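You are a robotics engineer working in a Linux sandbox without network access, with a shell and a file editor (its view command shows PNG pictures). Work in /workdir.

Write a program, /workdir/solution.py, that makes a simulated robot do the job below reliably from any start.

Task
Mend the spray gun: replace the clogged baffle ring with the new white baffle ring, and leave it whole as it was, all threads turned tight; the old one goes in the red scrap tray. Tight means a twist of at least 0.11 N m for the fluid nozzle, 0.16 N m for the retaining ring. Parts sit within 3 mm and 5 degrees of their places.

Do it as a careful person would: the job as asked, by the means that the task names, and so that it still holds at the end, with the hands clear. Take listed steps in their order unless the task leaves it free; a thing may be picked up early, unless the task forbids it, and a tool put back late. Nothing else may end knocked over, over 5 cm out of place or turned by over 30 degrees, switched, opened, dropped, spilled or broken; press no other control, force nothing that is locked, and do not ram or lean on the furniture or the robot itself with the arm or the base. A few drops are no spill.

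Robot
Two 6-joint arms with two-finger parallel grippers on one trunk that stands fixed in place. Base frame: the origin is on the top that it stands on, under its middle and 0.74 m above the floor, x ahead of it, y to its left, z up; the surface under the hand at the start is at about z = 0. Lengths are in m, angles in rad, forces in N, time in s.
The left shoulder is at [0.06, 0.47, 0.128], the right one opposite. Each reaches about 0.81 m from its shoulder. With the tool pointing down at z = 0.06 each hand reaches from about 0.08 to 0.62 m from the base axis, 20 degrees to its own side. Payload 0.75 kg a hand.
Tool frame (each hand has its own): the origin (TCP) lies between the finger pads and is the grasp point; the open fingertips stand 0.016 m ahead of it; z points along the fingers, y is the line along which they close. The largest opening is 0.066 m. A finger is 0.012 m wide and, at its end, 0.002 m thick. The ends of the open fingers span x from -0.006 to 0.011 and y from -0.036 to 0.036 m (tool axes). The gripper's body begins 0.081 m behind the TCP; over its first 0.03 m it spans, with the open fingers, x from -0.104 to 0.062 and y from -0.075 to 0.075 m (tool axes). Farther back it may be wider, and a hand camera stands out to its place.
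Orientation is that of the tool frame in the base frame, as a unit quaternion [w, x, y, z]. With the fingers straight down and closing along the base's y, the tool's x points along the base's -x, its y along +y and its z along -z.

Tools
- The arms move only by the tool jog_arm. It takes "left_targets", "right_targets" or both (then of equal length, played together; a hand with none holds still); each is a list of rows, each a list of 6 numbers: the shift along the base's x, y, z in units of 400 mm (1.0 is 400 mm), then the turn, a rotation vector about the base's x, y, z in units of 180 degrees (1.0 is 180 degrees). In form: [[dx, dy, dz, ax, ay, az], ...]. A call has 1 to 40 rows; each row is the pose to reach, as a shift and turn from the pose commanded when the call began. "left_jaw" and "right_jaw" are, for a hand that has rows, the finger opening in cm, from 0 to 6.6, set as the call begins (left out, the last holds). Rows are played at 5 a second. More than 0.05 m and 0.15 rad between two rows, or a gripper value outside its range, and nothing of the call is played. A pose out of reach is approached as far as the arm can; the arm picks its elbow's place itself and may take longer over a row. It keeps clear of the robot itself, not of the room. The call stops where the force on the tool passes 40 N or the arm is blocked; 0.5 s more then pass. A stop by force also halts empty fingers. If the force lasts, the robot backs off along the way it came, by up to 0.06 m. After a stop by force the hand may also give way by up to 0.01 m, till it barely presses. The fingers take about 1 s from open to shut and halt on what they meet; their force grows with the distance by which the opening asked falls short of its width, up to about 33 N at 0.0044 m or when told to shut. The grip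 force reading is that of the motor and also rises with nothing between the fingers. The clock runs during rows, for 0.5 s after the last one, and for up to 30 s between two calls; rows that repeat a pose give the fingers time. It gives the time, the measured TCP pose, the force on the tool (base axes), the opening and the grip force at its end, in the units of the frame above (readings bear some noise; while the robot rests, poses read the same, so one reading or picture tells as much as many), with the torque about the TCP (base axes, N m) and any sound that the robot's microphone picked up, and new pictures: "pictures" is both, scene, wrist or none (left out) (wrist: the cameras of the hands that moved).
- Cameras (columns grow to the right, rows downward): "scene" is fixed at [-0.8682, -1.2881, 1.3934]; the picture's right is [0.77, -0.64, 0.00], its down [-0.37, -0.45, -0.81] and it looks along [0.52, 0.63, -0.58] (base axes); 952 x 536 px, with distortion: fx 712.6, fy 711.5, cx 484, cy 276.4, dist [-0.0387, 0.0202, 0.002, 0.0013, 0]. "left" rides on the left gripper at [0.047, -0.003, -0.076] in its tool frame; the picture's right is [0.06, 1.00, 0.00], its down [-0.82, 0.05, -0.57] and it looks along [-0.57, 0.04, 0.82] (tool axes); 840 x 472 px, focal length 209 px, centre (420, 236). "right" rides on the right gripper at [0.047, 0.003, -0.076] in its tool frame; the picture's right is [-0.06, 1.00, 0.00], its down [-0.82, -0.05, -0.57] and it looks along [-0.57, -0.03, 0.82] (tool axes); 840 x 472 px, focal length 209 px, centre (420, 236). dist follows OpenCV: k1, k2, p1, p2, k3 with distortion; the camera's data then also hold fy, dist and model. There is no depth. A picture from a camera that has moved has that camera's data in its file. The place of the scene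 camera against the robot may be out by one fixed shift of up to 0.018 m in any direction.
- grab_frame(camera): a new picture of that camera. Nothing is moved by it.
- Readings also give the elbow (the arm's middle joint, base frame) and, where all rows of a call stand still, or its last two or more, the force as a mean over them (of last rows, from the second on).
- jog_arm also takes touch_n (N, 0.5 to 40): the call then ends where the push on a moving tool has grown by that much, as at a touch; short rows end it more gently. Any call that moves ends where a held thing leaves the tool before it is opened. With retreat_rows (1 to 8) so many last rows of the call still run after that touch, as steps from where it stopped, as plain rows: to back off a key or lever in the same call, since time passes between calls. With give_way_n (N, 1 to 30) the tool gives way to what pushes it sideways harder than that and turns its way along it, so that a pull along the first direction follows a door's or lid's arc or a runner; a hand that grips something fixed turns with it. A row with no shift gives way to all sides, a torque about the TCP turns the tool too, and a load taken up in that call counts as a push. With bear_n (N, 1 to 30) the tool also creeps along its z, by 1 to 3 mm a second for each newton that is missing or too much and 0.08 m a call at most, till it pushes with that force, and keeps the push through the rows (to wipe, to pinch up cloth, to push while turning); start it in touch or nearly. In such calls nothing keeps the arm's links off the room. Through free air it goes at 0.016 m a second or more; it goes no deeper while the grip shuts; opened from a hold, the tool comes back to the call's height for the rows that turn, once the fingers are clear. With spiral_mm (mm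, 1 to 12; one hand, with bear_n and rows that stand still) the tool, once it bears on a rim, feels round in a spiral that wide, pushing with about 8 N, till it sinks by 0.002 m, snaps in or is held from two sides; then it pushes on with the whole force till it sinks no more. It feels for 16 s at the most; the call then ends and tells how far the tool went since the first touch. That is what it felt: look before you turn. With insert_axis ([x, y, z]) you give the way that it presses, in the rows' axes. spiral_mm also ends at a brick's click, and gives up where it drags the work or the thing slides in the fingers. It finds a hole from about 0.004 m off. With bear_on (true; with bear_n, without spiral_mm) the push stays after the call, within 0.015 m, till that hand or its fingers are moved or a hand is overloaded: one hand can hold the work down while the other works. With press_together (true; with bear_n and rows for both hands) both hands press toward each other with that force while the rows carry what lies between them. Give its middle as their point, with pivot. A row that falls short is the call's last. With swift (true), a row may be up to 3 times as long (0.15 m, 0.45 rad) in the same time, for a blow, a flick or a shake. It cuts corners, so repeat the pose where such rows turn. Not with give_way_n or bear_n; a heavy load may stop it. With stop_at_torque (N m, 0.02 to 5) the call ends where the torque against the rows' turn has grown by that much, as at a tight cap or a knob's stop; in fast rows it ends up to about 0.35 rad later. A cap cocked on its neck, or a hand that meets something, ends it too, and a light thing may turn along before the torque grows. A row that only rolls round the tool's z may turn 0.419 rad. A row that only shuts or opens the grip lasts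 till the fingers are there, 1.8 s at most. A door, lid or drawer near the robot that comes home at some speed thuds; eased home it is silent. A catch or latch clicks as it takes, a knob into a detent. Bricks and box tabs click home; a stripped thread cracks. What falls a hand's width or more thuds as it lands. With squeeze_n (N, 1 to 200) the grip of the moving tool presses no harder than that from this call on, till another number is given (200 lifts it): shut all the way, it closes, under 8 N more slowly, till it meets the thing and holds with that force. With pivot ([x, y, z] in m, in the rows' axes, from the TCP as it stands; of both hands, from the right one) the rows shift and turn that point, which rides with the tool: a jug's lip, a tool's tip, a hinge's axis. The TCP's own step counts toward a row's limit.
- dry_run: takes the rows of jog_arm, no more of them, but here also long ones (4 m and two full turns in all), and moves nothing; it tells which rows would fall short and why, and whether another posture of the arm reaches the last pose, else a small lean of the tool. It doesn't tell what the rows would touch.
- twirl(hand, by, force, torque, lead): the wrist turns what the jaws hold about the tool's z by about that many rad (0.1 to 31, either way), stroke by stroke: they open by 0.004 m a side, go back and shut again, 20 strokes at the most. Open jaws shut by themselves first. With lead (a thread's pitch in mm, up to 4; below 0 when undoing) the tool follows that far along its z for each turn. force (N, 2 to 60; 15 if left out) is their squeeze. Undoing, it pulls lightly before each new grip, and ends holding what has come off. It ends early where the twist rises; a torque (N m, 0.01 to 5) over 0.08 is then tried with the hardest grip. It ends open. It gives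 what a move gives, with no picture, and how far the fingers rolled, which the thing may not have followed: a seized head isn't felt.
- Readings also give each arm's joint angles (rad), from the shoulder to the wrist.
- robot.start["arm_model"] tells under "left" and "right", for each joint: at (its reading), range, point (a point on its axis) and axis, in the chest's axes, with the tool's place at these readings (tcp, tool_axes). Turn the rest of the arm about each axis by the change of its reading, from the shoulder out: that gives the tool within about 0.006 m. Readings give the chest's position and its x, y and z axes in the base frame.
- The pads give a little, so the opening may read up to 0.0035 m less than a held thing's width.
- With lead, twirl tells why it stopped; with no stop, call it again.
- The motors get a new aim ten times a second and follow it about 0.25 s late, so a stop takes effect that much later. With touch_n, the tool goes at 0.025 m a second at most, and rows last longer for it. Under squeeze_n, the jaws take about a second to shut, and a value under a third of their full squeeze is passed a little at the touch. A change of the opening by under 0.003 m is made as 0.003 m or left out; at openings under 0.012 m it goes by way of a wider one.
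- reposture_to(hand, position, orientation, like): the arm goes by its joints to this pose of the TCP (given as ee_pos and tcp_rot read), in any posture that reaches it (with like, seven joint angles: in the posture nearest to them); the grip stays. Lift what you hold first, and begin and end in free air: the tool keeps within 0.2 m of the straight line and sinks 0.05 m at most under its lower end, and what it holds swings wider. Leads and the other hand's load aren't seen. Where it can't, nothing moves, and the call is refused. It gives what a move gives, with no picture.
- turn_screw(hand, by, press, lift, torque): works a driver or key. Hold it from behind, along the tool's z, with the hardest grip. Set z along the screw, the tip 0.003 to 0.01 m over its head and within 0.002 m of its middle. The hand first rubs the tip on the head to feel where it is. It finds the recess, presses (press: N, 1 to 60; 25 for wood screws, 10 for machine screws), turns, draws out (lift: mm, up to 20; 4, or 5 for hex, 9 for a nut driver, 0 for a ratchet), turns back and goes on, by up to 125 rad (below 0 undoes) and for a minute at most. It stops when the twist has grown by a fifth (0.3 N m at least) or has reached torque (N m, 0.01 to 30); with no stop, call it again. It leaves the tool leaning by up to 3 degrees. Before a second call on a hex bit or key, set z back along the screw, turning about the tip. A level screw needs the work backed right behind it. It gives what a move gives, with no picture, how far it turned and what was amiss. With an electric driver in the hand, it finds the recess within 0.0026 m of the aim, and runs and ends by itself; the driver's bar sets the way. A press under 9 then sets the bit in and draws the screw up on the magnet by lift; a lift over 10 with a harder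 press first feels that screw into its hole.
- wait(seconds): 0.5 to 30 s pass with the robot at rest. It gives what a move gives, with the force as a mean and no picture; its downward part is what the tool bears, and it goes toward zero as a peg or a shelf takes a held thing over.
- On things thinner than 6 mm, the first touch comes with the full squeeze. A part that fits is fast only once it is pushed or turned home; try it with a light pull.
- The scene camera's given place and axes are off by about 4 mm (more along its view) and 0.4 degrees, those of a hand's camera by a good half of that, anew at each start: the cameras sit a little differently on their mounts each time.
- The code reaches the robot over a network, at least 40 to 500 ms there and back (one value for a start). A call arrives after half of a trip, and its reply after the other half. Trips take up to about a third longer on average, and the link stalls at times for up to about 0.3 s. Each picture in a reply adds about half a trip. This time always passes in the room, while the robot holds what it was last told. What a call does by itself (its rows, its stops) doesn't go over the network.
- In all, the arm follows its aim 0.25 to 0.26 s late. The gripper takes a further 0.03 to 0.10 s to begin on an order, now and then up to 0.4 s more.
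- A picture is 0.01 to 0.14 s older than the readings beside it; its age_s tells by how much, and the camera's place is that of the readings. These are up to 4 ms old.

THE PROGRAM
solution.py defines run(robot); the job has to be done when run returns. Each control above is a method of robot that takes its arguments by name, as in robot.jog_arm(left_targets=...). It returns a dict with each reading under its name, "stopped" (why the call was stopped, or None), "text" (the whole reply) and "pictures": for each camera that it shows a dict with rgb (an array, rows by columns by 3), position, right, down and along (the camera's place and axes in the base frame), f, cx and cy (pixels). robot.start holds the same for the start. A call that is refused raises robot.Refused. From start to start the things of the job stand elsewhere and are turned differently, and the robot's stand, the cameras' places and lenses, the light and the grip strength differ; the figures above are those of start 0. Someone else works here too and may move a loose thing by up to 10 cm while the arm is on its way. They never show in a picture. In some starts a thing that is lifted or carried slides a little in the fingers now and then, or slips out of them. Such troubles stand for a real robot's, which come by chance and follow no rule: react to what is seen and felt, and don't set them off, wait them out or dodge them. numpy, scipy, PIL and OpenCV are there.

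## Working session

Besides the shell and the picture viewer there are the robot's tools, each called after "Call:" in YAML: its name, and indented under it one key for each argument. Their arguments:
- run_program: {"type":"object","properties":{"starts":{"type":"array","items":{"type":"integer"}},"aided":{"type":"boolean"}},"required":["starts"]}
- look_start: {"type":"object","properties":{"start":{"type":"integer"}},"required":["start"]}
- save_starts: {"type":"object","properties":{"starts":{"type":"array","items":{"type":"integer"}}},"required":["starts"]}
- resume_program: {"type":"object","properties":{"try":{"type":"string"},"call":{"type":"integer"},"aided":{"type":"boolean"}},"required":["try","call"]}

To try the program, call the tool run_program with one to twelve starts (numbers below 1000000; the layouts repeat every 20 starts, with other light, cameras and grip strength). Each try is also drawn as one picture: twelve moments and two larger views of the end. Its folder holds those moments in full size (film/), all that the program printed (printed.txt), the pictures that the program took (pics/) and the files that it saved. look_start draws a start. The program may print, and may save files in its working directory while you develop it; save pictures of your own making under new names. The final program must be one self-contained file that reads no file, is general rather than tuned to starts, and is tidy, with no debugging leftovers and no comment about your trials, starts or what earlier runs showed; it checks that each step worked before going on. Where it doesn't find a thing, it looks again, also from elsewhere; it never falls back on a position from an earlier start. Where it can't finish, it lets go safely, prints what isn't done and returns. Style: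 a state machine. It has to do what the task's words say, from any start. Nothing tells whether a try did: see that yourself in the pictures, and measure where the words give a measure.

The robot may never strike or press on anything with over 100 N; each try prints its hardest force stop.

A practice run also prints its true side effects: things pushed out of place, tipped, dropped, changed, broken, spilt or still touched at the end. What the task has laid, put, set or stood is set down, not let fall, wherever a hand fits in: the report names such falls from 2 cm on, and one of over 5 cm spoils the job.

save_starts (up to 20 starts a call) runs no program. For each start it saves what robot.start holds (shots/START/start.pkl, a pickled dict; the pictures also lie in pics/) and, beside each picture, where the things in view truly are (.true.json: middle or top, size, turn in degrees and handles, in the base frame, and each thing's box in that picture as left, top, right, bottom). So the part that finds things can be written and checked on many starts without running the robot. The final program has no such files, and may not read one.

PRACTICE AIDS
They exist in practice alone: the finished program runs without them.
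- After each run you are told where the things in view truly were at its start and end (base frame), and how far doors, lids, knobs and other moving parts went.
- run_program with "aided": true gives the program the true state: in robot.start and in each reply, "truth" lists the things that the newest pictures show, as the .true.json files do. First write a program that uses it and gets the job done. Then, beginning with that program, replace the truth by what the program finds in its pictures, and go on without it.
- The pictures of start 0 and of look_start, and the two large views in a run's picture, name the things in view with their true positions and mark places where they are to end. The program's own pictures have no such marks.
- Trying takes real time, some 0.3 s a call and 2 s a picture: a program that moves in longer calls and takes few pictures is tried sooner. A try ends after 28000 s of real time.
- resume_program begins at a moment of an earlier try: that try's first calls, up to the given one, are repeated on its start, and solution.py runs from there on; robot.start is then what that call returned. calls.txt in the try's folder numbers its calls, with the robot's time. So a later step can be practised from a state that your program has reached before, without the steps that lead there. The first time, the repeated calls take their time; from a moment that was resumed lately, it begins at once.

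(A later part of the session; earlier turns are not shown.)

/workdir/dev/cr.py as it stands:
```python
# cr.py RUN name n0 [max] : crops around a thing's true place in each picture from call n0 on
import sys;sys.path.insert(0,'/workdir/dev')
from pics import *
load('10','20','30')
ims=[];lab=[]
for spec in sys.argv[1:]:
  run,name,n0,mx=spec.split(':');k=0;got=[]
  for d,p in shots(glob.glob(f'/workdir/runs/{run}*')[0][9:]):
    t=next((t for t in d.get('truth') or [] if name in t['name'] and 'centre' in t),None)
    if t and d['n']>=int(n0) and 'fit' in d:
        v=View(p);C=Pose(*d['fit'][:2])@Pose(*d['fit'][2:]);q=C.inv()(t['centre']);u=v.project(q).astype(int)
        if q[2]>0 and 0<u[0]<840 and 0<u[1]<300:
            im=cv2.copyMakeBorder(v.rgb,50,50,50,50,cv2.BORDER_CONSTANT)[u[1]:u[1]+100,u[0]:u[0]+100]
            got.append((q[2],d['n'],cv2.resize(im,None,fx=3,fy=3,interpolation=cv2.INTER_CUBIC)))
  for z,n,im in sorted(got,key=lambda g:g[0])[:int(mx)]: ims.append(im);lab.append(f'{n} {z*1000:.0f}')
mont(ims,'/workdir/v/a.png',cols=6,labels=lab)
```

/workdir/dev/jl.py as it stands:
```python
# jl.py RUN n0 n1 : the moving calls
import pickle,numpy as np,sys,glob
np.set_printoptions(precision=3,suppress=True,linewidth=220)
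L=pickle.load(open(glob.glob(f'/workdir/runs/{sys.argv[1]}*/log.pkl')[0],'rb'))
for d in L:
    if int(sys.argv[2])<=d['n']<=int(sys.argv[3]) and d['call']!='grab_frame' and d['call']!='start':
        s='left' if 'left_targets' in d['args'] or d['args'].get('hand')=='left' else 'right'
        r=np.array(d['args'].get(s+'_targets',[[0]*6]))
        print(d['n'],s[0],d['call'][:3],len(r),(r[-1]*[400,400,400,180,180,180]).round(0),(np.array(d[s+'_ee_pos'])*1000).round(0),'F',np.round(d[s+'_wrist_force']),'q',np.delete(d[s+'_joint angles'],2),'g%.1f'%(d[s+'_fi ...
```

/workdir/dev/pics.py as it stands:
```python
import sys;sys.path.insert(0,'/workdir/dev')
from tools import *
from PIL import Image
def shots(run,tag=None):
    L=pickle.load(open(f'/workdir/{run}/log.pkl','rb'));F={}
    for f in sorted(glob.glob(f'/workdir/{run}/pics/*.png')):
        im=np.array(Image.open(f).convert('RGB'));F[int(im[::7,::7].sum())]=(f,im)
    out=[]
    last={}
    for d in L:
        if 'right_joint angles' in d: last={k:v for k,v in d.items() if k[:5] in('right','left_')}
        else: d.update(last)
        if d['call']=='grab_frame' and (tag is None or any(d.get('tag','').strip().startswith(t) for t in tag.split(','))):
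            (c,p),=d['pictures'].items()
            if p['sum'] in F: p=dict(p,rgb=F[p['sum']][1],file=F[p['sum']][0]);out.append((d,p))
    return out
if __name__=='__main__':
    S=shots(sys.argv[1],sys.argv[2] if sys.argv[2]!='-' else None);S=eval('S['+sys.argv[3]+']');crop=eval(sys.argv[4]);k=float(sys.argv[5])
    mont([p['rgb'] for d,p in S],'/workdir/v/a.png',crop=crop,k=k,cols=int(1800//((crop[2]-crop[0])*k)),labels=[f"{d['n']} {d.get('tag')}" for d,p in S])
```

```bash
cd /workdir; python3 dev/cr.py 037_start3:nozzle:308:6 037_start3:cap:683:6 037_start3:white:539:6 037_start3:retaining:459:6; grep -n -A12 "^ 634" runs/037*/trace.txt | cut -c1-170 | head -8; python3 dev/jl.py 037_start3 640 656 | cut -c1-100
```

```text
125: 634 r spot white baffle ring True [ 146.5 -187.3    4.2] t180 a0 true [ 147. -191.] z0 y-108 t180 rel[ 147.4 -179.9   65.6] h45 NEW0/45
126- 635 r look16 True rel[ 146.8 -182.7   63.4] h45 NEW68/68 | ring[ 146.6 -187.2    8.4] y0.0 true [ 147. -191.] z0 y-108 t180
127- 638 r look8 True rel[ 153.1 -181.    31.6] h45 NEW61/61 | ring[ 146.9 -189.1    8.4] y-0.0 true [ 147. -191.] z0 y-108 t180
128- 642 r look8 True rel[ 153.1 -182.5   23.3] h45 NEW59/59 | ring[ 146.8 -190.3    8.4] y-0.0 true [ 147. -191.] z0 y-108 t180
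129- 650 r look8 True rel[ 154.3 -181.8   15.6] h45 NEW58/58 | ring[ 147.  -190.7    8.4] y-0.0 true [ 147. -191.] z0 y-108 t180
130- 656 TROUBLE the right arm was stopped: stopped in row 5 (right hand): the force on the tool passed its limit at 41 N (the readings are from after the stop); the comm
131- 664 r sight parts board True [ 248.4 -250.8] -76 err[-0.1  0.6  0.   0.   0.  -0.5] rel[ 24.5   8.5 200.3] h45 
132- 667 r look16 True rel[32.6  6.1 94.7] h46 BOA38/38 CAP70/94 | cap[34.5 -1.2  8.3] y29.9 true [ 253. -285.] z8 y129 t0
640 r jog 5 [-0.  0. -0.  0.  0. -0.] [ 154. -179.   19.] F [-1. -3.  0.] q [1.124 0.487 1.778 0.208
641 r jog 5 [-0. -0.  1. -0.  0. -0.] [ 154. -180.   20.] F [-3. -4. -1.] q [1.124 0.487 1.778 0.208
643 r jog 4 [  0.  -1. -12.   1.  -0.  -0.] [ 154. -179.   13.] F [2. 2. 8.] q [1.115 0.496 1.789 0.
644 r jog 6 [-0. -0. -1. -1.  1. -0.] [ 154. -179.   13.] F [ 1. -2. 11.] q [1.114 0.501 1.784 0.222
645 r jog 6 [-0. -0. -1. -0. -1.  1.] [ 154. -179.   13.] F [ 2.  2. 14.] q [1.121 0.503 1.778 0.211
646 r jog 6 [-0. -0. -2. -1.  0. -0.] [ 155. -179.   13.] F [ 3.  1. 17.] q [1.119 0.508 1.772 0.211
647 r jog 6 [-0. -1. -2.  1. -1. -1.] [ 154. -179.   13.] F [ 0. -3. 22.] q [1.117 0.496 1.787 0.215
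648 r jog 6 [-0. -0. -1. -1.  0. -0.] [ 154. -179.   13.] F [ 0. -3. 23.] q [1.115 0.501 1.784 0.218
649 r jog 6 [-0. -0. -1. -0.  0. -0.] [ 155. -179.   13.] F [ 1. -2. 22.] q [1.112 0.504 1.78  0.222
651 r jog 6 [ 0. -1. -1. -0. -0.  1.] [ 155. -178.   13.] F [-1. -3. 22.] q [1.122 0.508 1.772 0.208
652 r jog 6 [-0. -1. -1.  1. -1. -1.] [ 154. -179.   13.] F [ 2.  4. 25.] q [1.124 0.487 1.794 0.206
653 r jog 6 [-0. -1. -1. -1.  0.  0.] [ 155. -179.   13.] F [ 3.  3. 26.] q [1.122 0.492 1.787 0.208
654 r jog 6 [-0. -1. -1. -1.  0. -0.] [ 155. -179.   13.] F [-0. -4. 29.] q [1.121 0.497 1.782 0.209
655 r jog 6 [-0. -1. -1. -1.  0. -0.] [ 155. -179.   13.] F [ 2.  4. 32.] q [1.121 0.506 1.775 0.211
656 r jog 6 [-0. -1. -2.  1. -1. -0.] [ 155. -179.   13.] F [ 1. -1.  3.] q [1.119 0.501 1.78  0.211
```

View /workdir/v/a.png

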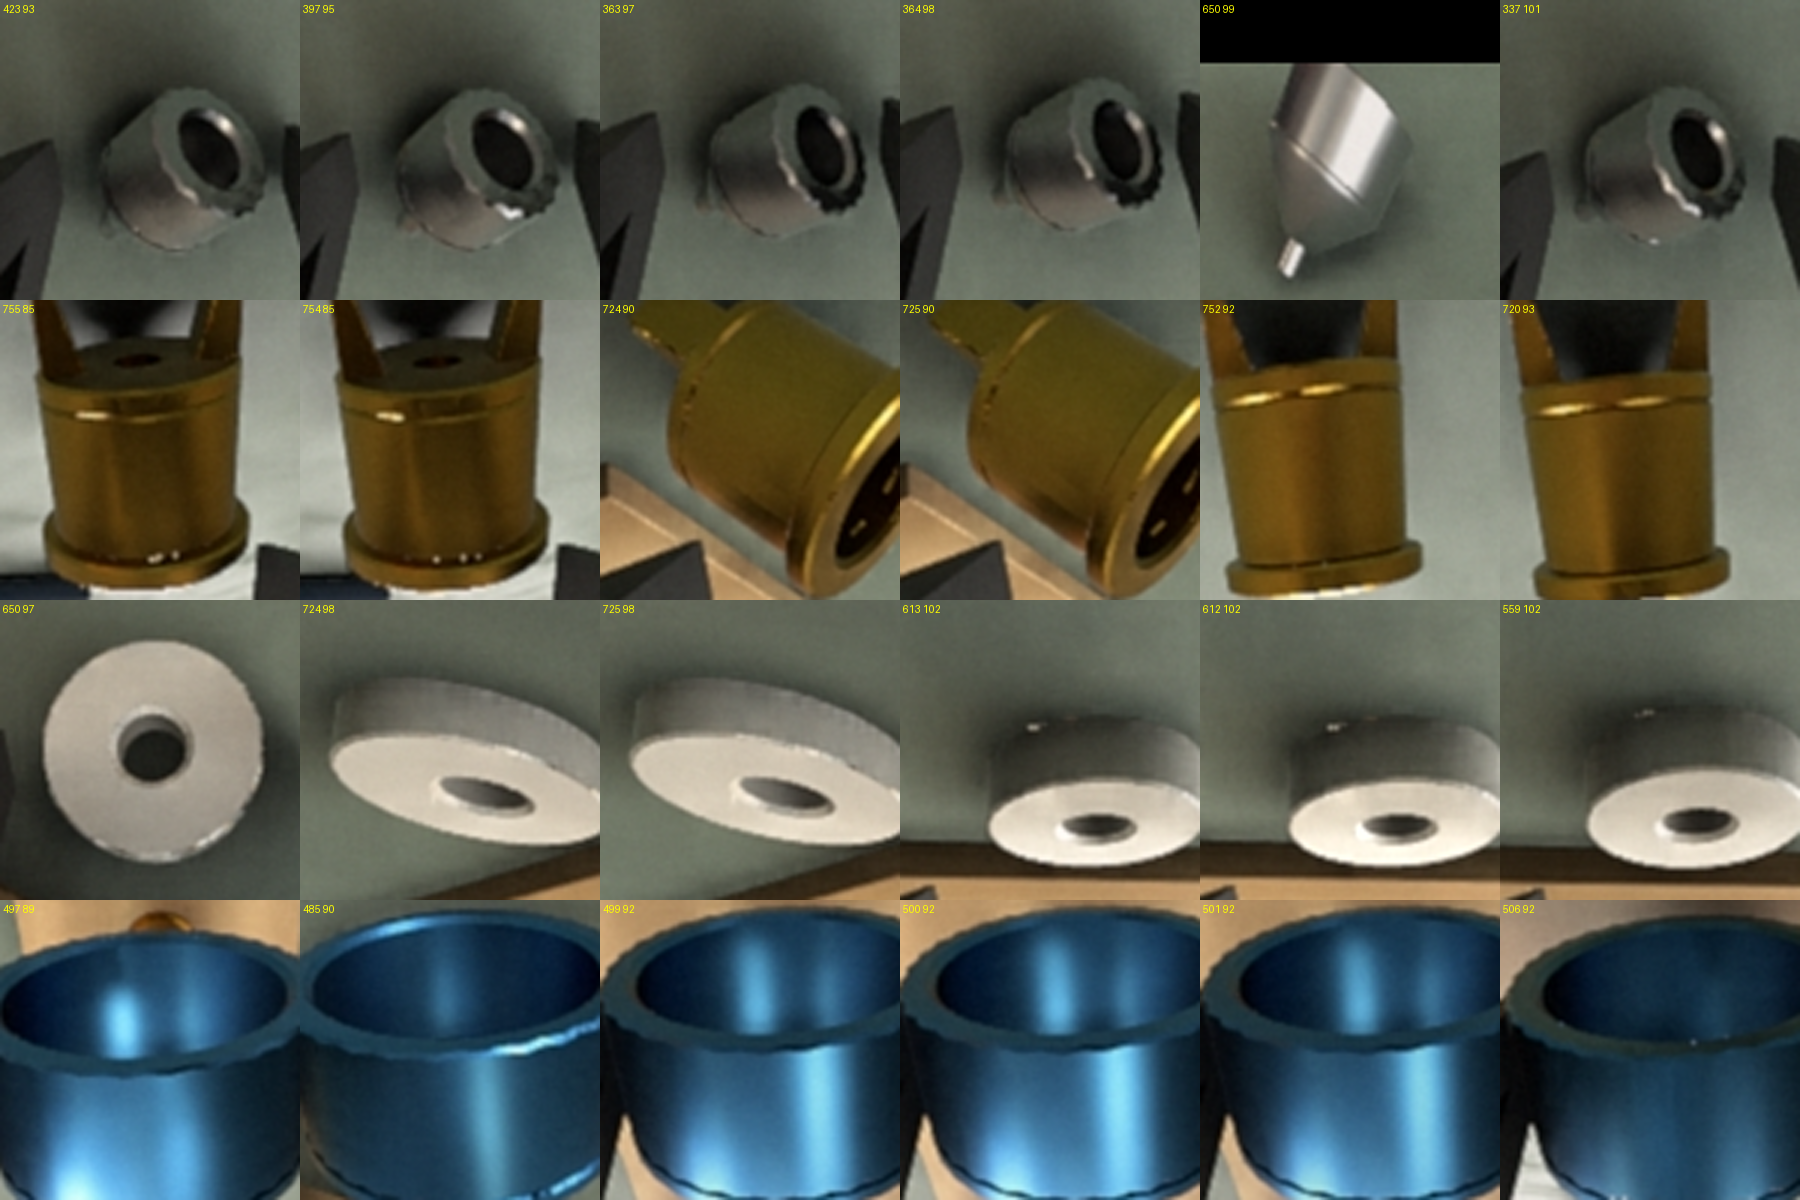

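```bash
cd /workdir; wc -l src/*.py; cat dev/b.sh; cat dev/h2.py; cat dev/sub.py
```

```text
  312 src/10_geometry.py
  222 src/20_vision.py
  107 src/30_models.py
  179 src/40_arm.py
  103 src/45_eye.py
  338 src/50_shop.py
  397 src/60_job.py
 1658 total
#!/bin/bash
# b.sh [RUN CALL] [extra python]
cd /workdir; cat src/[1-6]* dev/h2.py > solution.py
if [ -n "$2" ]; then python3 -c "
import pickle,glob
m=pickle.load(open(glob.glob('runs/$1*/marks.pkl')[0],'rb'));print('STATE=',($2,m[$2]))" >> solution.py; shift; shift; fi
echo "$1" >> solution.py; python3 -m py_compile solution.py


# ---- dev harness
import pickle as _pickle, io as _io, sys as _sys, traceback as _tb, time as _time
np.set_printoptions(precision=1,suppress=True,linewidth=220)
U=np.r_[[DEG]*3,[MM]*3]
class Recorder:
    def __init__(s, robot, n0=0):
        s._r = robot; s.Refused = robot.Refused; s.start = robot.start; s.log = []; s.n = n0; s.truth={}; s.pic=None
        s._keep('start', {}, robot.start)
    def _keep(s, name, kw, rep):
        d = {k: v for k, v in rep.items() if k not in('pictures','text')}
        d['pictures'] = {c: {k: v for k, v in p.items() if k != 'rgb'} for c, p in (rep.get('pictures') or {}).items()}
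        for c, p in (rep.get('pictures') or {}).items():
            d['pictures'][c]['sum'] = int(np.asarray(p['rgb'])[::7, ::7].sum()); s.pic=d
        d['call'] = name; d['args'] = kw; d['n'] = s.n
        for t in rep.get('truth') or []:
            if 'centre' in t:
                old=s.truth.get(t['name']);t['n']=s.n
                if old and JOB and 'tilt' in t:
                    part=next((p for p in JOB.places if _TN.get(p.name,p.name)==t['name']),None);w=JOB.places.get(part);t['w']=id(w)
                    if not isinstance(w,Hand) and old.get('w',id(w))==id(w) and (np.linalg.norm(np.subtract(old['centre'],t['centre']))>.005 or abs(t['tilt']-old['tilt'])>12): note('MOVED',t['name'],old['centre'],'->',t['centre'],old['yaw'],t['yaw'],'tilt',t['tilt'],'since',old['n'])
                    if isinstance(w,Hand) and w.held and name=='grab_frame' and np.linalg.norm((w.pose@w.held.pose)([0,0,part.height/2])-t['centre'])>.03: note('SLIPPED',t['name'],t['centre'],'tilt',t['tilt'])
                s.truth[t['name']]=t
        if rep.get('sound') and 'none' not in str(rep['sound']).lower(): note('SOUND',rep['sound'])
        s.log.append(d)
    def __getattr__(s, name):
        f = getattr(s._r, name)
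        def g(**kw):
            rep = f(**kw); s.n += 1; s._keep(name, kw, rep); return rep
        return g
REC=JOB=None;TRACE=[];NOTES=[]
def trace(*a): TRACE.append(f'{REC.n if REC else 0:4d} '+' '.join(map(str,a)))
def note(*a): trace(*a);NOTES.append(TRACE[-1])
def _consts():
    c={k:v for k,v in globals().items() if isinstance(v,(Part,Station,type)) and getattr(v,'__module__',None)==Pose.__module__}
    c.update({k+'.%d'%round(t/DEG):s for k,v in list(c.items()) if isinstance(v,Part) for t,s in v.postures.items() if t})
    c.update({k+'.s':v.solids for k,v in list(c.items()) if isinstance(v,(Part,Station))});c['REC']=REC;return c
def dump(o):
    ids={id(v):k for k,v in _consts().items()};f=_io.BytesIO();p=_pickle.Pickler(f);p.persistent_id=lambda x:ids.get(id(x));p.dump(o);return f.getvalue()
def undump(b):
    u=_pickle.Unpickler(_io.BytesIO(b));u.persistent_load=_consts().__getitem__;o=u.load()
    for h in o[0].hands:
        if not hasattr(h,'signs'):
            s=np.sign(h.axes[0,2]);h.signs=S=np.array([s,1,1,s,1,s]);h.rest=h.rest*S;h.axes=h.axes*S[:,None];h.joints=h.joints*S;h.aim=h.aim*S;h.sag=h.sag*S
            h.corrections={k:(e,g*S) for k,(e,g) in h.corrections.items()}
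        h.take(REC.start) if hasattr(REC,'start') and 'right_joint angles' in REC.start else 0
        for k,v in dict(slid=False,part=None,mounts=[]).items(): h.__dict__.setdefault(k,v)
    o[0].__dict__.setdefault('leaflet',np.zeros((0,2)))
    return o
_TN={'air cap':'brass air cap'}
def _name(b): 
    return next((k for k,v in globals().items() if isinstance(v,(Part,Station)) and (v.solids is b.solids or any(s is b.solids for s in getattr(v,'postures',{}).values()))),'NECK' if b.solids in (NECK,POST) else None)
def _truth(part):
    t=REC.truth.get(_TN.get(part.name,part.name))
    return f" true {np.array(t['centre'][:2])*1000} z{t['foot_top_z'][0]*1000:.0f} y{t['yaw']:.0f} t{t['tilt']}" if t and t['n']==REC.n else ''
_fit=View.fit
def _fit2(self,tool,mount,ts,bodies,reaches,start=None):
    out=_fit(self,tool,mount,ts,bodies,reaches,start);Workshop.last=[(_name(b),b.pose.R,b.pose.t,b.support,b.edges) for b in bodies if _name(b)];return out
View.fit=_fit2
def _record(job,hand,tag,extra=''):
    held=next((p for p,w in job.places.items() if w is hand),None);st=hand.station;B=job.bodies
    d=REC.pic;W=hand.pose;M=hand.mount
    cn={id(v):k for k,v in _consts().items()}
    d.update(shape=bool(hand.held and hand.held.solids is held.shape),tag=tag,state=job.dev_state,fit=(W.R,W.t,M.R,M.t),gap=hand.gap,bodies=[(cn[id(k)],b.pose.R,b.pose.t) for k,b in B.items() if k is st or job.places.get(k) is st],held=hand.held and (cn[id(held)],hand.held.pose.R,hand.held.pose.t))
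    s=f'{hand.side[0]} {tag} {extra}'
    if st in B:
        rel=B[st].pose.inv()@W;s+=f' rel{rel.t/MM} h{W.yaw/DEG:.0f} '+' '.join(f'{n[:3]}{a:.0f}/{b:.0f}' for n,_,_,a,b in Workshop.last if b)
        if hand.held:
            p=rel@hand.held.pose;s+=f' | held{p.t/MM} tl{p.R[:2,2]/DEG} in{hand.held.pose.t/MM} {hand.held.support:.0f}/{hand.held.edges:.0f}'+(f' y{wrap(p.yaw,np.pi)/DEG:.1f}' if held is CAP else '')+_truth(held)
    trace(s)
_look=Workshop.look
def _look2(self,hand,focus=None,reaches=MEDIUM):
    ok='FAIL'
    try: ok=bool(_look(self,hand,focus,reaches));return ok
    finally:
        _record(self,hand,'look%d'%reaches[0],ok if focus or ok=='FAIL' else '')
        if focus:
            REC.pic['focus']=_name(self.bodies[focus])
            p=self.bodies[hand.station].pose.inv()@self.bodies[focus].pose;TRACE[-1]+=f' | {focus.name.split()[-1]}{p.t/MM}'+(f' y{wrap(p.yaw,focus.period)/DEG:.1f}' if focus.period else '')+_truth(focus)
            if ok is not True: NOTES.append(TRACE[-1])
Workshop.look=_look2
_sight=Workshop.sight
def _sight2(self,hand,station):
    if station is BENCH: return _sight(self,hand,station)
    ok=_sight(self,hand,station);b=self.bodies.get(station);Workshop.last=[]
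    _record(self,hand,'sight',f'{station.name} {ok} {b and b.pose.t[:2]/MM} {b and round(b.pose.yaw/DEG)} err{hand.error/U}');return ok
Workshop.sight=_sight2
_spot=Workshop.spot
def _spot2(self,hand,part,near=False):
    ok=_spot(self,hand,part,near);P=self.bodies[part].pose;_record(self,hand,'spot',f'{part.name} {ok} {self.middle(part)/MM} t{P.tilt/DEG:.0f} a{np.arctan2(P.R[1,2],P.R[0,2])/DEG:.0f}'+_truth(part));NOTES.append(TRACE[-1]);return ok
Workshop.spot=_spot2
_grip=Job.grip
def _grip2(self,hand,part,sq):
    try: _grip(self,hand,part,sq)
    finally: trace('grip',part.name,'%.1f'%(hand.gap/MM))
Job.grip=_grip2
_stir=Arm.stir
def _stir2(self,t,r): trace('stir',r/MM);_stir(self,t,r)
Arm.stir=_stir2
_eff=Arm.effort
def _eff2(self):
    e=_eff(self)
    if ' eff' not in TRACE[-1]: trace('eff')
    TRACE[-1]+=' %.0f'%(e*100);return e
Arm.effort=_eff2
def run(robot):
    global REC,JOB
    st=globals().get('STATE');marks={}
    REC=Recorder(robot,st[0] if st else 0)
    if st:
        job,state=undump(st[1])
        for h in job.hands: h.bearing=h.error;h.adrift=False
    else: job,state=Job(REC),'find the things'
    JOB=job;troubles=0;t0=_time.process_time()
    try:
        while state and state!=globals().get('STOP'):
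            job.dev_state=state;marks[REC.n]=dump((job,state));trace('==',state)
            step,args,nxt,back=STATES[state]
            try: globals().get('HOOK',lambda *a:0)(job,state);step(job,*args);state=nxt
            except (Trouble,robot.Refused) as e:
                note('TROUBLE',state,':',e);troubles+=1
                if troubles>globals().get('TROUBLES',0): break
                job.recover();state=back
        else: job.dev_state=state;marks[REC.n]=dump((job,state))
    except ValueError as e: (str(e) and note(_tb.format_exc()[-900:]))
    except Exception: note(_tb.format_exc()[-900:])
    finally:
        _pickle.dump(REC.log,open('log.pkl','wb'));_pickle.dump(marks,open('marks.pkl','wb'));open('trace.txt','w').write('\n'.join(TRACE)+'\n')
        print('\n'.join(x[:200] for x in NOTES[:4]+NOTES[4:][-3:]));print('END',state,REC.n,'cpu %.0f'%(_time.process_time()-t0))
def sub(p,*pairs):
    p='/workdir/'+p;s=open(p).read()
    for a,b in pairs:
        if isinstance(a,tuple):
            i=s.index(a[0]);j=s.index(a[1],i) if a[1] else len(s);s=s[:i]+b+s[j:]
        else:
            assert a in s,a
            s=s.replace(a,b)
    open(p,'w').write(s)
```

```bash
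cd /workdir; cat src/10_geometry.py src/20_vision.py
```

```text
import itertools

import cv2
import numpy as np
from scipy.spatial import ConvexHull
from scipy.spatial.transform import Rotation

MM = 0.001
DEG = np.pi / 180
UP = np.array([0.0, 0.0, 1.0])
HEADINGS = np.arange(0, 360, 15) * DEG


# ---------------------------------------------------------------- geometry

def rot(vector):
    return Rotation.from_rotvec(vector).as_matrix()


def rotvec(matrix):
    return Rotation.from_matrix(matrix).as_rotvec()


def unit(vector):
    return vector / (np.linalg.norm(vector, axis=-1, keepdims=True) + 1e-12)


def ramp(x, low, high):
    return np.clip((x - low) / (high - low), 0, 1)


def wrap(angle, period=2 * np.pi):
    return (angle + period / 2) % period - period / 2


def circle(count):
    angles = np.arange(count) * 2 * np.pi / count
    return np.c_[np.cos(angles), np.sin(angles), np.zeros(count)]


def downward(heading, lean=0.0):
    """Tool orientation with the fingers down, swung forward by `lean`, turned about the vertical."""
    return rot(UP * heading) @ rot([0, -lean, 0]) @ np.diag([-1.0, 1.0, -1.0])


class Pose:
    """A rigid transform; calling it maps points."""

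    def __init__(self, R=None, t=(0, 0, 0)):
        self.R = np.eye(3) if R is None else np.array(R, float)
        self.t = np.array(t, float)

    @staticmethod
    def upright(x, y, z=0.0, yaw=0.0):
        return Pose(rot(UP * yaw), [x, y, z])

    def __matmul__(self, other):
        return Pose(self.R @ other.R, self.R @ other.t + self.t)

    def __call__(self, points):
        return np.asarray(points) @ self.R.T + self.t

    def inv(self):
        return Pose(self.R.T, -self.R.T @ self.t)

    def shifted(self, shift):
        return Pose(self.R, self.t + shift)

    def nudged(self, twist):
        """Turned about its own origin by twist[:3], shifted by twist[3:]."""
        return Pose(rot(twist[:3]) @ self.R, self.t + twist[3:])

    def twist_from(self, other):
        return np.r_[rotvec(self.R @ other.R.T), self.t - other.t]

    @property
    def yaw(self):
        return np.arctan2(-self.R[0, 1], self.R[1, 1])

    @property
    def tilt(self):
        return np.arccos(np.clip(self.R[2, 2], -1, 1))


# ------------------------------------------------------------------ solids
# A solid gives points on its outline as seen from an eye (with their tangents and a point
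# inside), and tells which other points it hides. Sizes are given in millimetres.

class Box:
    """A box with rounded edges."""

    def __init__(self, x, y, z, colour=None, radius=0.0, spacing=6.0):
        self.low, self.high = np.sort([x, y, z], axis=1).T * MM
        self.colour, self.radius = colour, radius * MM
        self.middle = (self.low + self.high) / 2
        self.hull = np.array(list(itertools.product(*zip(self.low, self.high))))
        half = (self.high - self.low) / 2 - self.radius
        points, tangents, across = [], [], []
        for axis in range(3):
            count = int(2 * half[axis] / (spacing * MM))
            first, second = np.eye(3)[(axis + 1) % 3], np.eye(3)[(axis + 2) % 3]
            for a, b in [(1, 1), (1, -1), (-1, 1), (-1, -1)]:
                for along in (np.arange(count) + 0.5) / max(count, 1) * 2 - 1:
                    points.append(self.middle + half * (np.eye(3)[axis] * along + a * first + b * second))
                    tangents.append(np.eye(3)[axis])
                    across.append([a * first, b * second])
        self.points, self.tangents, self.across = map(np.array, (points, tangents, across))

    def outline(self, eye):
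        view = np.einsum('nij,nj->ni', self.across, eye - self.points)
        sine = np.minimum(self.radius / (np.linalg.norm(view, axis=1, keepdims=True) + 1e-9), 1)
        view = unit(view)
        side = np.sign(view[:, :1] - view[:, 1:]) * view[:, ::-1] * [-1, 1]
        normal = sine * view + np.sqrt(1 - sine ** 2) * side
        seen = normal.min(axis=1) >= 0
        points = self.points + self.radius * np.einsum('ni,nij->nj', normal, self.across)
        return points[seen], self.tangents[seen], np.tile(self.middle, (seen.sum(), 1))

    def hides(self, eye, points):
        ray = points - eye + 1e-9
        grow = 0.8 * MM - 0.3 * self.radius
        a, b = (self.low - grow - eye) / ray, (self.high + grow - eye) / ray
        return blocks(ray, np.minimum(a, b).max(axis=1), np.maximum(a, b).min(axis=1))


class Basin(Box):
    """A box that is open at the top."""

    def hides(self, eye, points):
        return np.zeros(len(points), bool)


class Drum:
    """A cylinder about the z axis. `rims` names what of it gives a dependable edge: the far or near
    half of its top rim, the rim of a bore, the near half of its bottom rim, its sides."""

    def __init__(self, radius, z, colour=None, rims='far near', count=48):
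        self.radius, (self.bottom, self.top) = radius * MM, np.array(z) * MM
        self.colour, self.rims = colour, rims.split()
        self.out = circle(count)
        self.hull = np.vstack([self.out * self.radius + UP * z for z in (self.bottom, self.top)])

    def outline(self, eye):
        facing = self.out @ eye > self.radius
        parts = []
        for name, z, seen, inside in [('far', self.top, ~facing, 0), ('near', self.top, facing, 0),
                                      ('bore', self.top, facing | ~facing, 2), ('bottom', self.bottom, facing, 0)]:
            if name in self.rims:
                rim = self.out[seen] * self.radius
                parts.append((rim + UP * z, np.cross(UP, self.out[seen]), rim * inside + UP * z))
        distance = np.hypot(eye[0], eye[1])
        if 'sides' in self.rims and distance > 1.3 * self.radius:
            heights = np.arange(self.bottom + 2 * MM, self.top - MM, 3 * MM)[:, None] * UP
            for sign in (-1, 1):
                angle = np.arctan2(eye[1], eye[0]) + sign * np.arccos(self.radius / distance)
                foot = self.radius * np.array([np.cos(angle), np.sin(angle), 0])
                parts.append((foot + heights, np.tile(UP, (len(heights), 1)), heights))
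        return tuple(np.vstack(column) for column in zip(*parts))

    def hides(self, eye, points):
        ray = points - eye + 1e-9
        grow = 0.6 * MM
        a, b = (ray[:, :2] ** 2).sum(axis=1), ray[:, :2] @ eye[:2]
        square = b * b - a * (eye[:2] @ eye[:2] - (self.radius + grow) ** 2)
        root = np.sqrt(np.maximum(square, 0))
        low, high = (self.bottom - grow - eye[2]) / ray[:, 2], (self.top + grow - eye[2]) / ray[:, 2]
        return (square > 0) & blocks(ray, np.maximum((-b - root) / a, np.minimum(low, high)),
                                     np.minimum((-b + root) / a, np.maximum(low, high)))


class Holes:
    """Eight dark holes in a circle on a level face."""

    colour = 'hole'

    def __init__(self, pitch, radius, z):
        self.middles = np.repeat(circle(8) * pitch + UP * z, 8, axis=0) * MM
        self.hull = self.middles + np.tile(circle(8), (8, 1)) * radius * MM

    def outline(self, eye):
        return self.hull, np.cross(UP, unit(self.hull - self.middles)), self.middles

    def hides(self, eye, points):
        return np.zeros(len(points), bool)


class Convex:
    """The convex hull of some corners."""

    def __init__(self, corners):
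        self.hull = np.array(corners) * MM
        self.middle = self.hull.mean(axis=0)
        self.planes = np.unique(ConvexHull(self.hull).equations.round(9), axis=0)

    def hides(self, eye, points):
        ray = points - eye
        slope = ray @ self.planes[:, :3].T + 1e-12
        crossing = (0.6 * MM - self.planes @ np.r_[eye, 1]) / slope
        return blocks(ray, np.where(slope < 0, crossing, -9).max(axis=1), np.where(slope > 0, crossing, 9).min(axis=1))


class Turned:
    """A body of revolution that gives its outer outline from any side. It is made of convex pieces,
    each a list of (radius, z)."""

    def __init__(self, colour, *pieces):
        self.colour = colour
        self.pieces = [Convex(np.vstack([circle(24) * radius + UP * z for radius, z in piece])) for piece in pieces]
        self.hull = np.vstack([piece.hull for piece in self.pieces])

    def outline(self, eye):
        parts = []
        for piece in self.pieces:
            rays, (along, *across) = piece.hull - eye, np.linalg.svd([piece.middle - eye])[2]
            flat = rays @ np.transpose(across) / (rays @ along)[:, None] * np.linalg.norm(piece.middle - eye)
            order = cv2.convexHull(np.float32(flat / MM), returnPoints=False)[:, 0]
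            order = np.r_[order, order[0]]
            lengths = np.r_[0, np.cumsum(np.linalg.norm(np.diff(flat[order], axis=0), axis=1))]
            place = np.interp(np.arange(0, lengths[-1], 1.8 * MM), lengths, np.arange(len(order)))
            first, second = piece.hull[order[place.astype(int)]], piece.hull[order[place.astype(int) + 1]]
            points = first + (place % 1)[:, None] * (second - first)
            free = ~np.any([other.hides(eye, 2 * points - eye) & (other is not piece) for other in self.pieces], axis=0)
            parts.append((points[free], unit(second - first)[free], np.tile(piece.middle, (free.sum(), 1))))
        return tuple(np.vstack(column) for column in zip(*parts))

    def hides(self, eye, points):
        return np.any([piece.hides(eye, points) for piece in self.pieces], axis=0)


class Wedge(Convex):
    """A block that tapers in x from its foot to its top; all its edges in sight count."""

    colour = 'metal'

    def __init__(self, foot, top, y, z):
        super().__init__([[a, b, height] for height, x in zip(z, (foot, top)) for a in x for b in y])
        corners = self.hull
        on = abs(np.c_[corners, np.ones(8)] @ self.planes.T) < 1e-7
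        points, tangents, faces = [], [], []
        for a, b in itertools.combinations(range(8), 2):
            edge = corners[b] - corners[a]
            if (on[a] & on[b]).sum() == 2 and np.linalg.norm(edge) > 4 * MM:
                for share in (0.2, 0.4, 0.6, 0.8):
                    points.append(corners[a] + share * edge)
                    tangents.append(unit(edge))
                    faces.append(on[a] & on[b])
        self.points, self.tangents, self.faces = map(np.array, (points, tangents, faces))

    def outline(self, eye):
        seen = (self.faces & (self.planes @ np.r_[eye, 1] > 0)).any(axis=1)
        return self.points[seen], self.tangents[seen], np.tile(self.middle, (seen.sum(), 1))


class Finger:
    """The three straight edges of a fingertip as the hand camera sees them, in the tool frame."""

    CORNERS = np.array([[14.9, 17.0, -20], [8.05, 0.4, 16.2], [-1.8, 0.0, 15.3], [-14.8, 3.6, -19.7]]) * MM
    colour = 'dark'

    def __init__(self, side, gap):
        self.corners = (self.CORNERS + [0, gap / 2, 0]) * [1, side, 1]

    def outline(self, eye):
        points, tangents = [], []
        for i, shares in enumerate([np.linspace(.1, .93, 14), np.linspace(.25, .75, 4), np.linspace(.07, .95, 14)]):
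            edge = self.corners[i + 1] - self.corners[i]
            points.append(self.corners[i] + shares[:, None] * edge)
            tangents.append(np.tile(unit(edge), (len(shares), 1)))
        points = np.vstack(points)
        return points, np.vstack(tangents), np.tile(self.corners.mean(axis=0), (len(points), 1))

    def hides(self, eye, points):
        return np.zeros(len(points), bool)


class Blind:
    """A solid that only hides others."""

    colour = None

    def __init__(self, solid):
        self.hides = solid.hides


def blocks(ray, enter, leave):
    return (enter < leave) & (leave > 0) & (enter < 1 - 2.5 * MM / np.linalg.norm(ray, axis=1))


class Body:
    """Solids at a pose. `slack` is how far a fit may expect it to be from its prior: turn (3), shift (3)."""

    def __init__(self, solids, pose, slack=(0,) * 6):
        self.solids, self.pose, self.slack = solids, pose, np.array(slack, float)
        self.prior = None
        self.support = self.edges = 0.0

    def seen(self, share, least):
        """Whether the last fit found enough of its outline."""
        return self.support > max(share * self.edges, least)

    def shadow(self):
        return Body([Blind(solid) for solid in self.solids], self.pose)


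def slack(tilt=0.0, yaw=0.0, xy=0.0, z=0.0):
    return np.array([tilt * DEG, tilt * DEG, yaw * DEG, xy * MM, xy * MM, z * MM])


def grid(reach, step):
    """All twists within a reach, a step apart."""
    axes = [np.arange(-round(r / s), round(r / s) + 1) * s if r else [0.0] for r, s in zip(reach, step)]
    return np.stack(np.meshgrid(*axes), axis=-1).reshape(-1, 6)


# ------------------------------------------------------------------ vision

COARSE, MEDIUM, FINE = [16, 12, 10, 8, 6, 4, 3, 2, 2], [8, 6, 4, 3, 2, 2], [3, 3, 2, 2]     # pixels, fit by fit


class View:
    """A hand camera's picture, with maps of how much each pixel looks like each material."""

    TABLE = (-0.05, -0.12)      # log(red / green), log(blue / green) of the bench top

    def __init__(self, picture):
        self.rgb = np.asarray(picture['rgb'])
        self.focal = np.array([picture['f'], picture.get('fy', picture['f'])])
        self.centre = np.array([picture['cx'], picture['cy']]) - 0.5
        if 'dist' in picture:
            matrix = np.array([[self.focal[0], 0, self.centre[0]], [0, self.focal[1], self.centre[1]], [0, 0, 1]])
            self.rgb = cv2.undistort(self.rgb, matrix, np.asarray(picture['dist'], float))
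        self.size = np.array(self.rgb.shape[1::-1])
        image = cv2.GaussianBlur(self.rgb.astype(np.float32), (0, 0), 0.6)
        red, blue = self.chroma(image)
        bench = ((abs(red - self.TABLE[0]) < 0.075) & (abs(blue - self.TABLE[1]) < 0.1)
                 & (image[..., 1] > 60) & (image[..., 1] < 235))
        if bench.mean() > 0.03:
            cast = [self.TABLE[0] - np.median(red[bench]), 0, self.TABLE[1] - np.median(blue[bench])]
            image *= np.exp(cast).astype(np.float32)
        self.image = image
        self.red, self.blue = self.chroma(image)
        self.maps = {}
        self.covered = np.zeros(self.rgb.shape[:2], np.uint8)

    @staticmethod
    def chroma(image):
        logs = np.log(image + 8)
        return logs[..., 0] - logs[..., 1], logs[..., 2] - logs[..., 1]

    def material(self, name):
        if name not in self.maps:
            red, blue, light = self.red, self.blue, self.image.max(axis=2)
            self.maps[name] = {
                'vice': lambda: ramp(blue, -0.02, 0.2) * ramp(red, -0.75, -0.45),
                'ring': lambda: ramp(-red, 0.25, 0.5) * ramp(blue, -0.15, 0.05),
                'brass': lambda: ramp(-blue, 0.25, 0.6) * ramp(red, -0.25, -0.05) * ramp(-blue - 1.5 * red, -0.1, 0.15),
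                'wood': lambda: ramp(red - blue, 0.15, 0.42) * ramp(-red, -0.5, -0.35),
                'red': lambda: ramp(red, 0.15, 0.5) * ramp(blue + 0.5 * red, -0.1, 0.1),
                'paper': lambda: np.maximum(ramp(red, -0.01, 0.03) * ramp(light, 70, 100), ramp(light, 242, 250))
                * ramp(-red, -0.16, -0.12) * ramp(blue, -0.2, -0.15),
                'dark': lambda: ramp(-light, -110, -60),
            }[name]().astype(np.float32)
        return self.maps[name]

    def project(self, points):
        """Pixels of points in the camera frame."""
        return points[..., :2] / np.maximum(points[..., 2:], 1e-3) * self.focal + self.centre

    def on_level(self, camera, pixels, z):
        """Where the rays through the pixels meet the height z, and whether they go down to it."""
        pixels = np.atleast_2d(pixels)
        rays = np.c_[(pixels - self.centre) / self.focal, np.ones(len(pixels))] @ camera.R.T
        return camera.t + rays * ((z - camera.t[2]) / np.minimum(rays[:, 2:], -1e-3)), rays[:, 2] < -0.1

    @staticmethod
    def sample(image, pixels):
        pixels = pixels.astype(np.float32)
        return cv2.remap(image, pixels[..., 0], pixels[..., 1], cv2.INTER_LINEAR, borderMode=cv2.BORDER_REPLICATE)

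    def change(self, image, pixels, way):
        return self.sample(image, pixels - way) - self.sample(image, pixels + way)

    def cover_fingers(self, mount, gap):
        for side in (-1, 1):
            a, b, c, d = self.project(mount.inv()(Finger(side, gap).corners))
            far = [[self.centre[0] + side * 2000, a[1] - 25], a + [0, -12]]
            outline = np.array(far + [a, b, c, c + 4 * (d - c), [self.centre[0] + side * 2000, 2000]])
            cv2.fillPoly(self.covered, [outline.astype(np.int32)], 1)
        self.covered = cv2.dilate(self.covered, np.ones((5, 5), np.uint8))

    def paint(self, points, inside=1, edge=7):
        """Mask the edge of the outline of some points in the camera frame; mask its inside, clear it or leave it."""
        if points[:, 2].min() > 0.005:
            outline = cv2.convexHull(self.project(points).round().astype(np.int32))
            if inside is not None:
                cv2.fillConvexPoly(self.covered, outline, inside)
            cv2.polylines(self.covered, [outline], True, 1, edge)

    def cover(self, camera, body):
        """Mask a body, all but a bore that is wide enough to look through."""
        place = camera.inv() @ body.pose
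        self.paint(place(np.vstack([solid.hull for solid in body.solids])))
        for solid in body.solids:
            if isinstance(solid, Drum) and 'bore' in solid.rims and solid.radius > 10 * MM:
                self.paint(place(solid.out * solid.radius + UP * solid.top), 0)

    def find_edges(self, pixels, normals, colour, reach):
        """Along each outward normal: how far off the material ends, and how surely (0 to 1).
        Shiny metal has no colour of its own: any sharp step close by is taken for its edge."""
        steps = np.arange(-reach - 4, reach + 4.01, 0.5)
        lines = pixels[:, None] + steps[:, None] * normals[:, None]
        sideways = (normals[:, ::-1] * [-1, 1])[:, None]
        shade = sum(self.sample(self.image, lines + k * sideways) for k in (-1, 0, 1)) / 3
        inner = np.arange(8, len(steps) - 8)
        if colour == 'metal':
            drop = np.linalg.norm(shade[:, inner - 2] - shade[:, inner + 2], axis=2)
            drop = drop / (drop + 20) * (reach <= 4)
        elif colour == 'hole':
            drop = np.maximum((shade[:, inner + 2] - shade[:, inner - 2]).sum(axis=2), 0)
            drop = drop / (drop + 35) * (reach <= 4)
        else:
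            share = sum(self.sample(self.material(colour), lines + k * sideways) for k in (-1, 0, 1)) / 3
            drop = sum(share[:, inner - k] - share[:, inner + k] for k in (2, 3, 4)) / 3
        best = np.argmax(drop - 0.25 * (steps[inner] / reach) ** 2, axis=1)
        rows, window = np.arange(len(pixels)), np.arange(-5, 6)
        shade = shade[rows[:, None], inner[best][:, None] + window]
        step = shade[:, 1:3].mean(axis=1) - shade[:, -3:-1].mean(axis=1)
        slope = np.einsum('nkc,nc->nk', shade[:, :-2] - shade[:, 2:], unit(step))
        slope = np.maximum(slope - 0.4 * slope.max(axis=1, keepdims=True), 0) + 1e-9
        offsets = steps[inner[best]] + 0.5 * (slope @ window[1:-1]) / slope.sum(axis=1)
        return offsets, ramp(drop[rows, best], 0.2, 0.6) * ramp(np.linalg.norm(step, axis=1), 8, 35)

    def outlines(self, camera, bodies):
        """The outline points in sight, as (body, colour, points, pixels, outward normals)."""
        pieces = []
        for body in bodies:
            eye = body.pose.inv()(camera.t)
            for solid in body.solids:
                if solid.colour:
                    points, tangents, inside = solid.outline(eye)
                    pieces.append((body, solid, body.pose(points), tangents @ body.pose.R.T, body.pose(inside)))
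        if not pieces:
            return []
        points, tangents, inside = (np.vstack([piece[k] for piece in pieces]) for k in (2, 3, 4))
        owner = np.repeat(np.arange(len(pieces)), [len(piece[2]) for piece in pieces])
        to_camera = camera.inv()
        pixels = self.project(to_camera(points))
        normals = unit(self.project(to_camera(points + 1e-4 * tangents)) - pixels)[:, ::-1] * [-1, 1]
        normals *= np.sign(((pixels - self.project(to_camera(inside))) * normals).sum(axis=1))[:, None]
        seen = ((to_camera(points)[:, 2] > 0.02) & (pixels > 4).all(axis=1) & (pixels < self.size - 5).all(axis=1)
                & (abs((unit(points - camera.t) * tangents).sum(axis=1)) < 0.97))
        seen[seen] = self.covered[tuple(np.round(pixels[seen]).astype(int).T[::-1])] == 0
        for body in bodies:
            local = body.pose.inv()
            eye, others = local(camera.t), local(points)
            for solid in body.solids:
                own = np.array([piece[0] is body and piece[1] is solid for piece in pieces])[owner]
                seen &= own | ~solid.hides(eye, others)
        chosen = [seen & (owner == k) for k in range(len(pieces))]
        return [(piece[0], piece[1].colour, points[c], pixels[c], normals[c])
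                for piece, c in zip(pieces, chosen) if c.any()]

    def edginess(self, pixels, normals, colour, span):
        """How much the material seems to end at each pixel, across the given normals."""
        if colour == 'metal':
            across, along = (np.linalg.norm(self.change(self.image, pixels, span * way), axis=-1)
                             for way in (normals, normals[:, ::-1] * [-1, 1]))
            score = (across - along) / (across + along + 10 * span)
        elif colour == 'hole':
            rise = -self.change(self.image, pixels, span * normals).sum(axis=-1)
            score = rise / (abs(rise) + 35 * span)
        else:
            score = self.change(self.material(colour), pixels, (span + 0.5) * normals)
        return score * (self.sample(self.covered, pixels) == 0) * ((pixels > 0) & (pixels < self.size)).all(axis=-1)

    def search(self, camera, bodies, reach, step, others=(), span=1.0):
        """The twist about the first body's origin that best lays the bodies' outlines on the
        picture's edges, and its score."""
        twists, origin = grid(reach, step), bodies[0].pose.t
        turns = Rotation.from_rotvec(twists[:, :3]).as_matrix()
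        score, count = np.zeros(len(twists)), 10
        for owner, colour, points, _, normals in self.outlines(camera, [*bodies, *others]):
            if owner in bodies:
                moved = (points - origin) @ turns.transpose(0, 2, 1) + origin + twists[:, None, 3:]
                score += self.edginess(self.project(camera.inv()(moved)), normals, colour, span).sum(axis=1)
                count += len(points)
        score = score / count - 0.02 * ((twists / np.maximum(reach, 1e-9)) ** 2).sum(axis=1)
        return twists[score.argmax()], score.max()

    def fit(self, tool, mount, tool_slack, bodies, reaches, start=None):
        """Lay the bodies' outlines on the picture's edges by moving the tool and the bodies within
        their slack. Returns the tool's pose; updates each body's pose and support."""
        slacks = np.concatenate([tool_slack] + [body.slack for body in bodies])
        priors = [tool] + [body.prior or body.pose for body in bodies]
        tool = start or tool
        for reach in reaches:
            camera = tool @ mount
            hessian, gradient = np.eye(len(slacks)), np.zeros(len(slacks))
            for body in bodies:
                body.support = body.edges = 0.0
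            for body, colour, points, pixels, normals in self.outlines(camera, bodies):
                offsets, trust = self.find_edges(pixels, normals, colour, reach)
                body.support += (trust * (abs(offsets) < 1.2)).sum()
                body.edges += len(offsets)
                depth = camera.inv()(points)[:, 2:]
                pull = np.c_[normals * self.focal, -((pixels - self.centre) * normals).sum(axis=1)] / depth @ camera.R.T
                jacobian = np.zeros((len(points), len(slacks)))
                jacobian[:, :6] = -np.c_[np.cross(points - tool.t, pull), pull]
                column = 6 * (1 + bodies.index(body))
                jacobian[:, column:column + 6] = np.c_[np.cross(points - body.pose.t, pull), pull]
                jacobian *= slacks
                spread = max(0.5, reach / 3)
                weights = trust / (spread ** 2 + offsets ** 2)
                hessian += jacobian.T @ (jacobian * weights[:, None])
                gradient += jacobian.T @ (weights * offsets)
            poses = [tool] + [body.pose for body in bodies]
            drift = np.concatenate([pose.twist_from(prior) for pose, prior in zip(poses, priors)])
            step = np.linalg.solve(hessian, gradient - drift / np.maximum(slacks, 1e-6) * (slacks > 0)) * slacks
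            tool = tool.nudged(step[:6])
            for body, twist in zip(bodies, step[6:].reshape(-1, 6)):
                body.pose = body.pose.nudged(twist)
        return tool

    def blobs(self, camera, colour, z, least=12):
        """The patches of a material, largest first, as points at the height z."""
        mask = ((self.material(colour) > 0.6) & (self.covered == 0)).astype(np.uint8)
        count, labels, stats, _ = cv2.connectedComponentsWithStats(cv2.morphologyEx(mask, cv2.MORPH_OPEN, np.ones((2, 2))))
        found = []
        for label in sorted(range(1, count), key=lambda k: -stats[k, cv2.CC_STAT_AREA])[:20]:
            if stats[label, cv2.CC_STAT_AREA] >= least:
                points, below = self.on_level(camera, np.argwhere(labels == label)[:, ::-1], z)
                if below.mean() > 0.5:
                    found.append(points[below])
        return found
```

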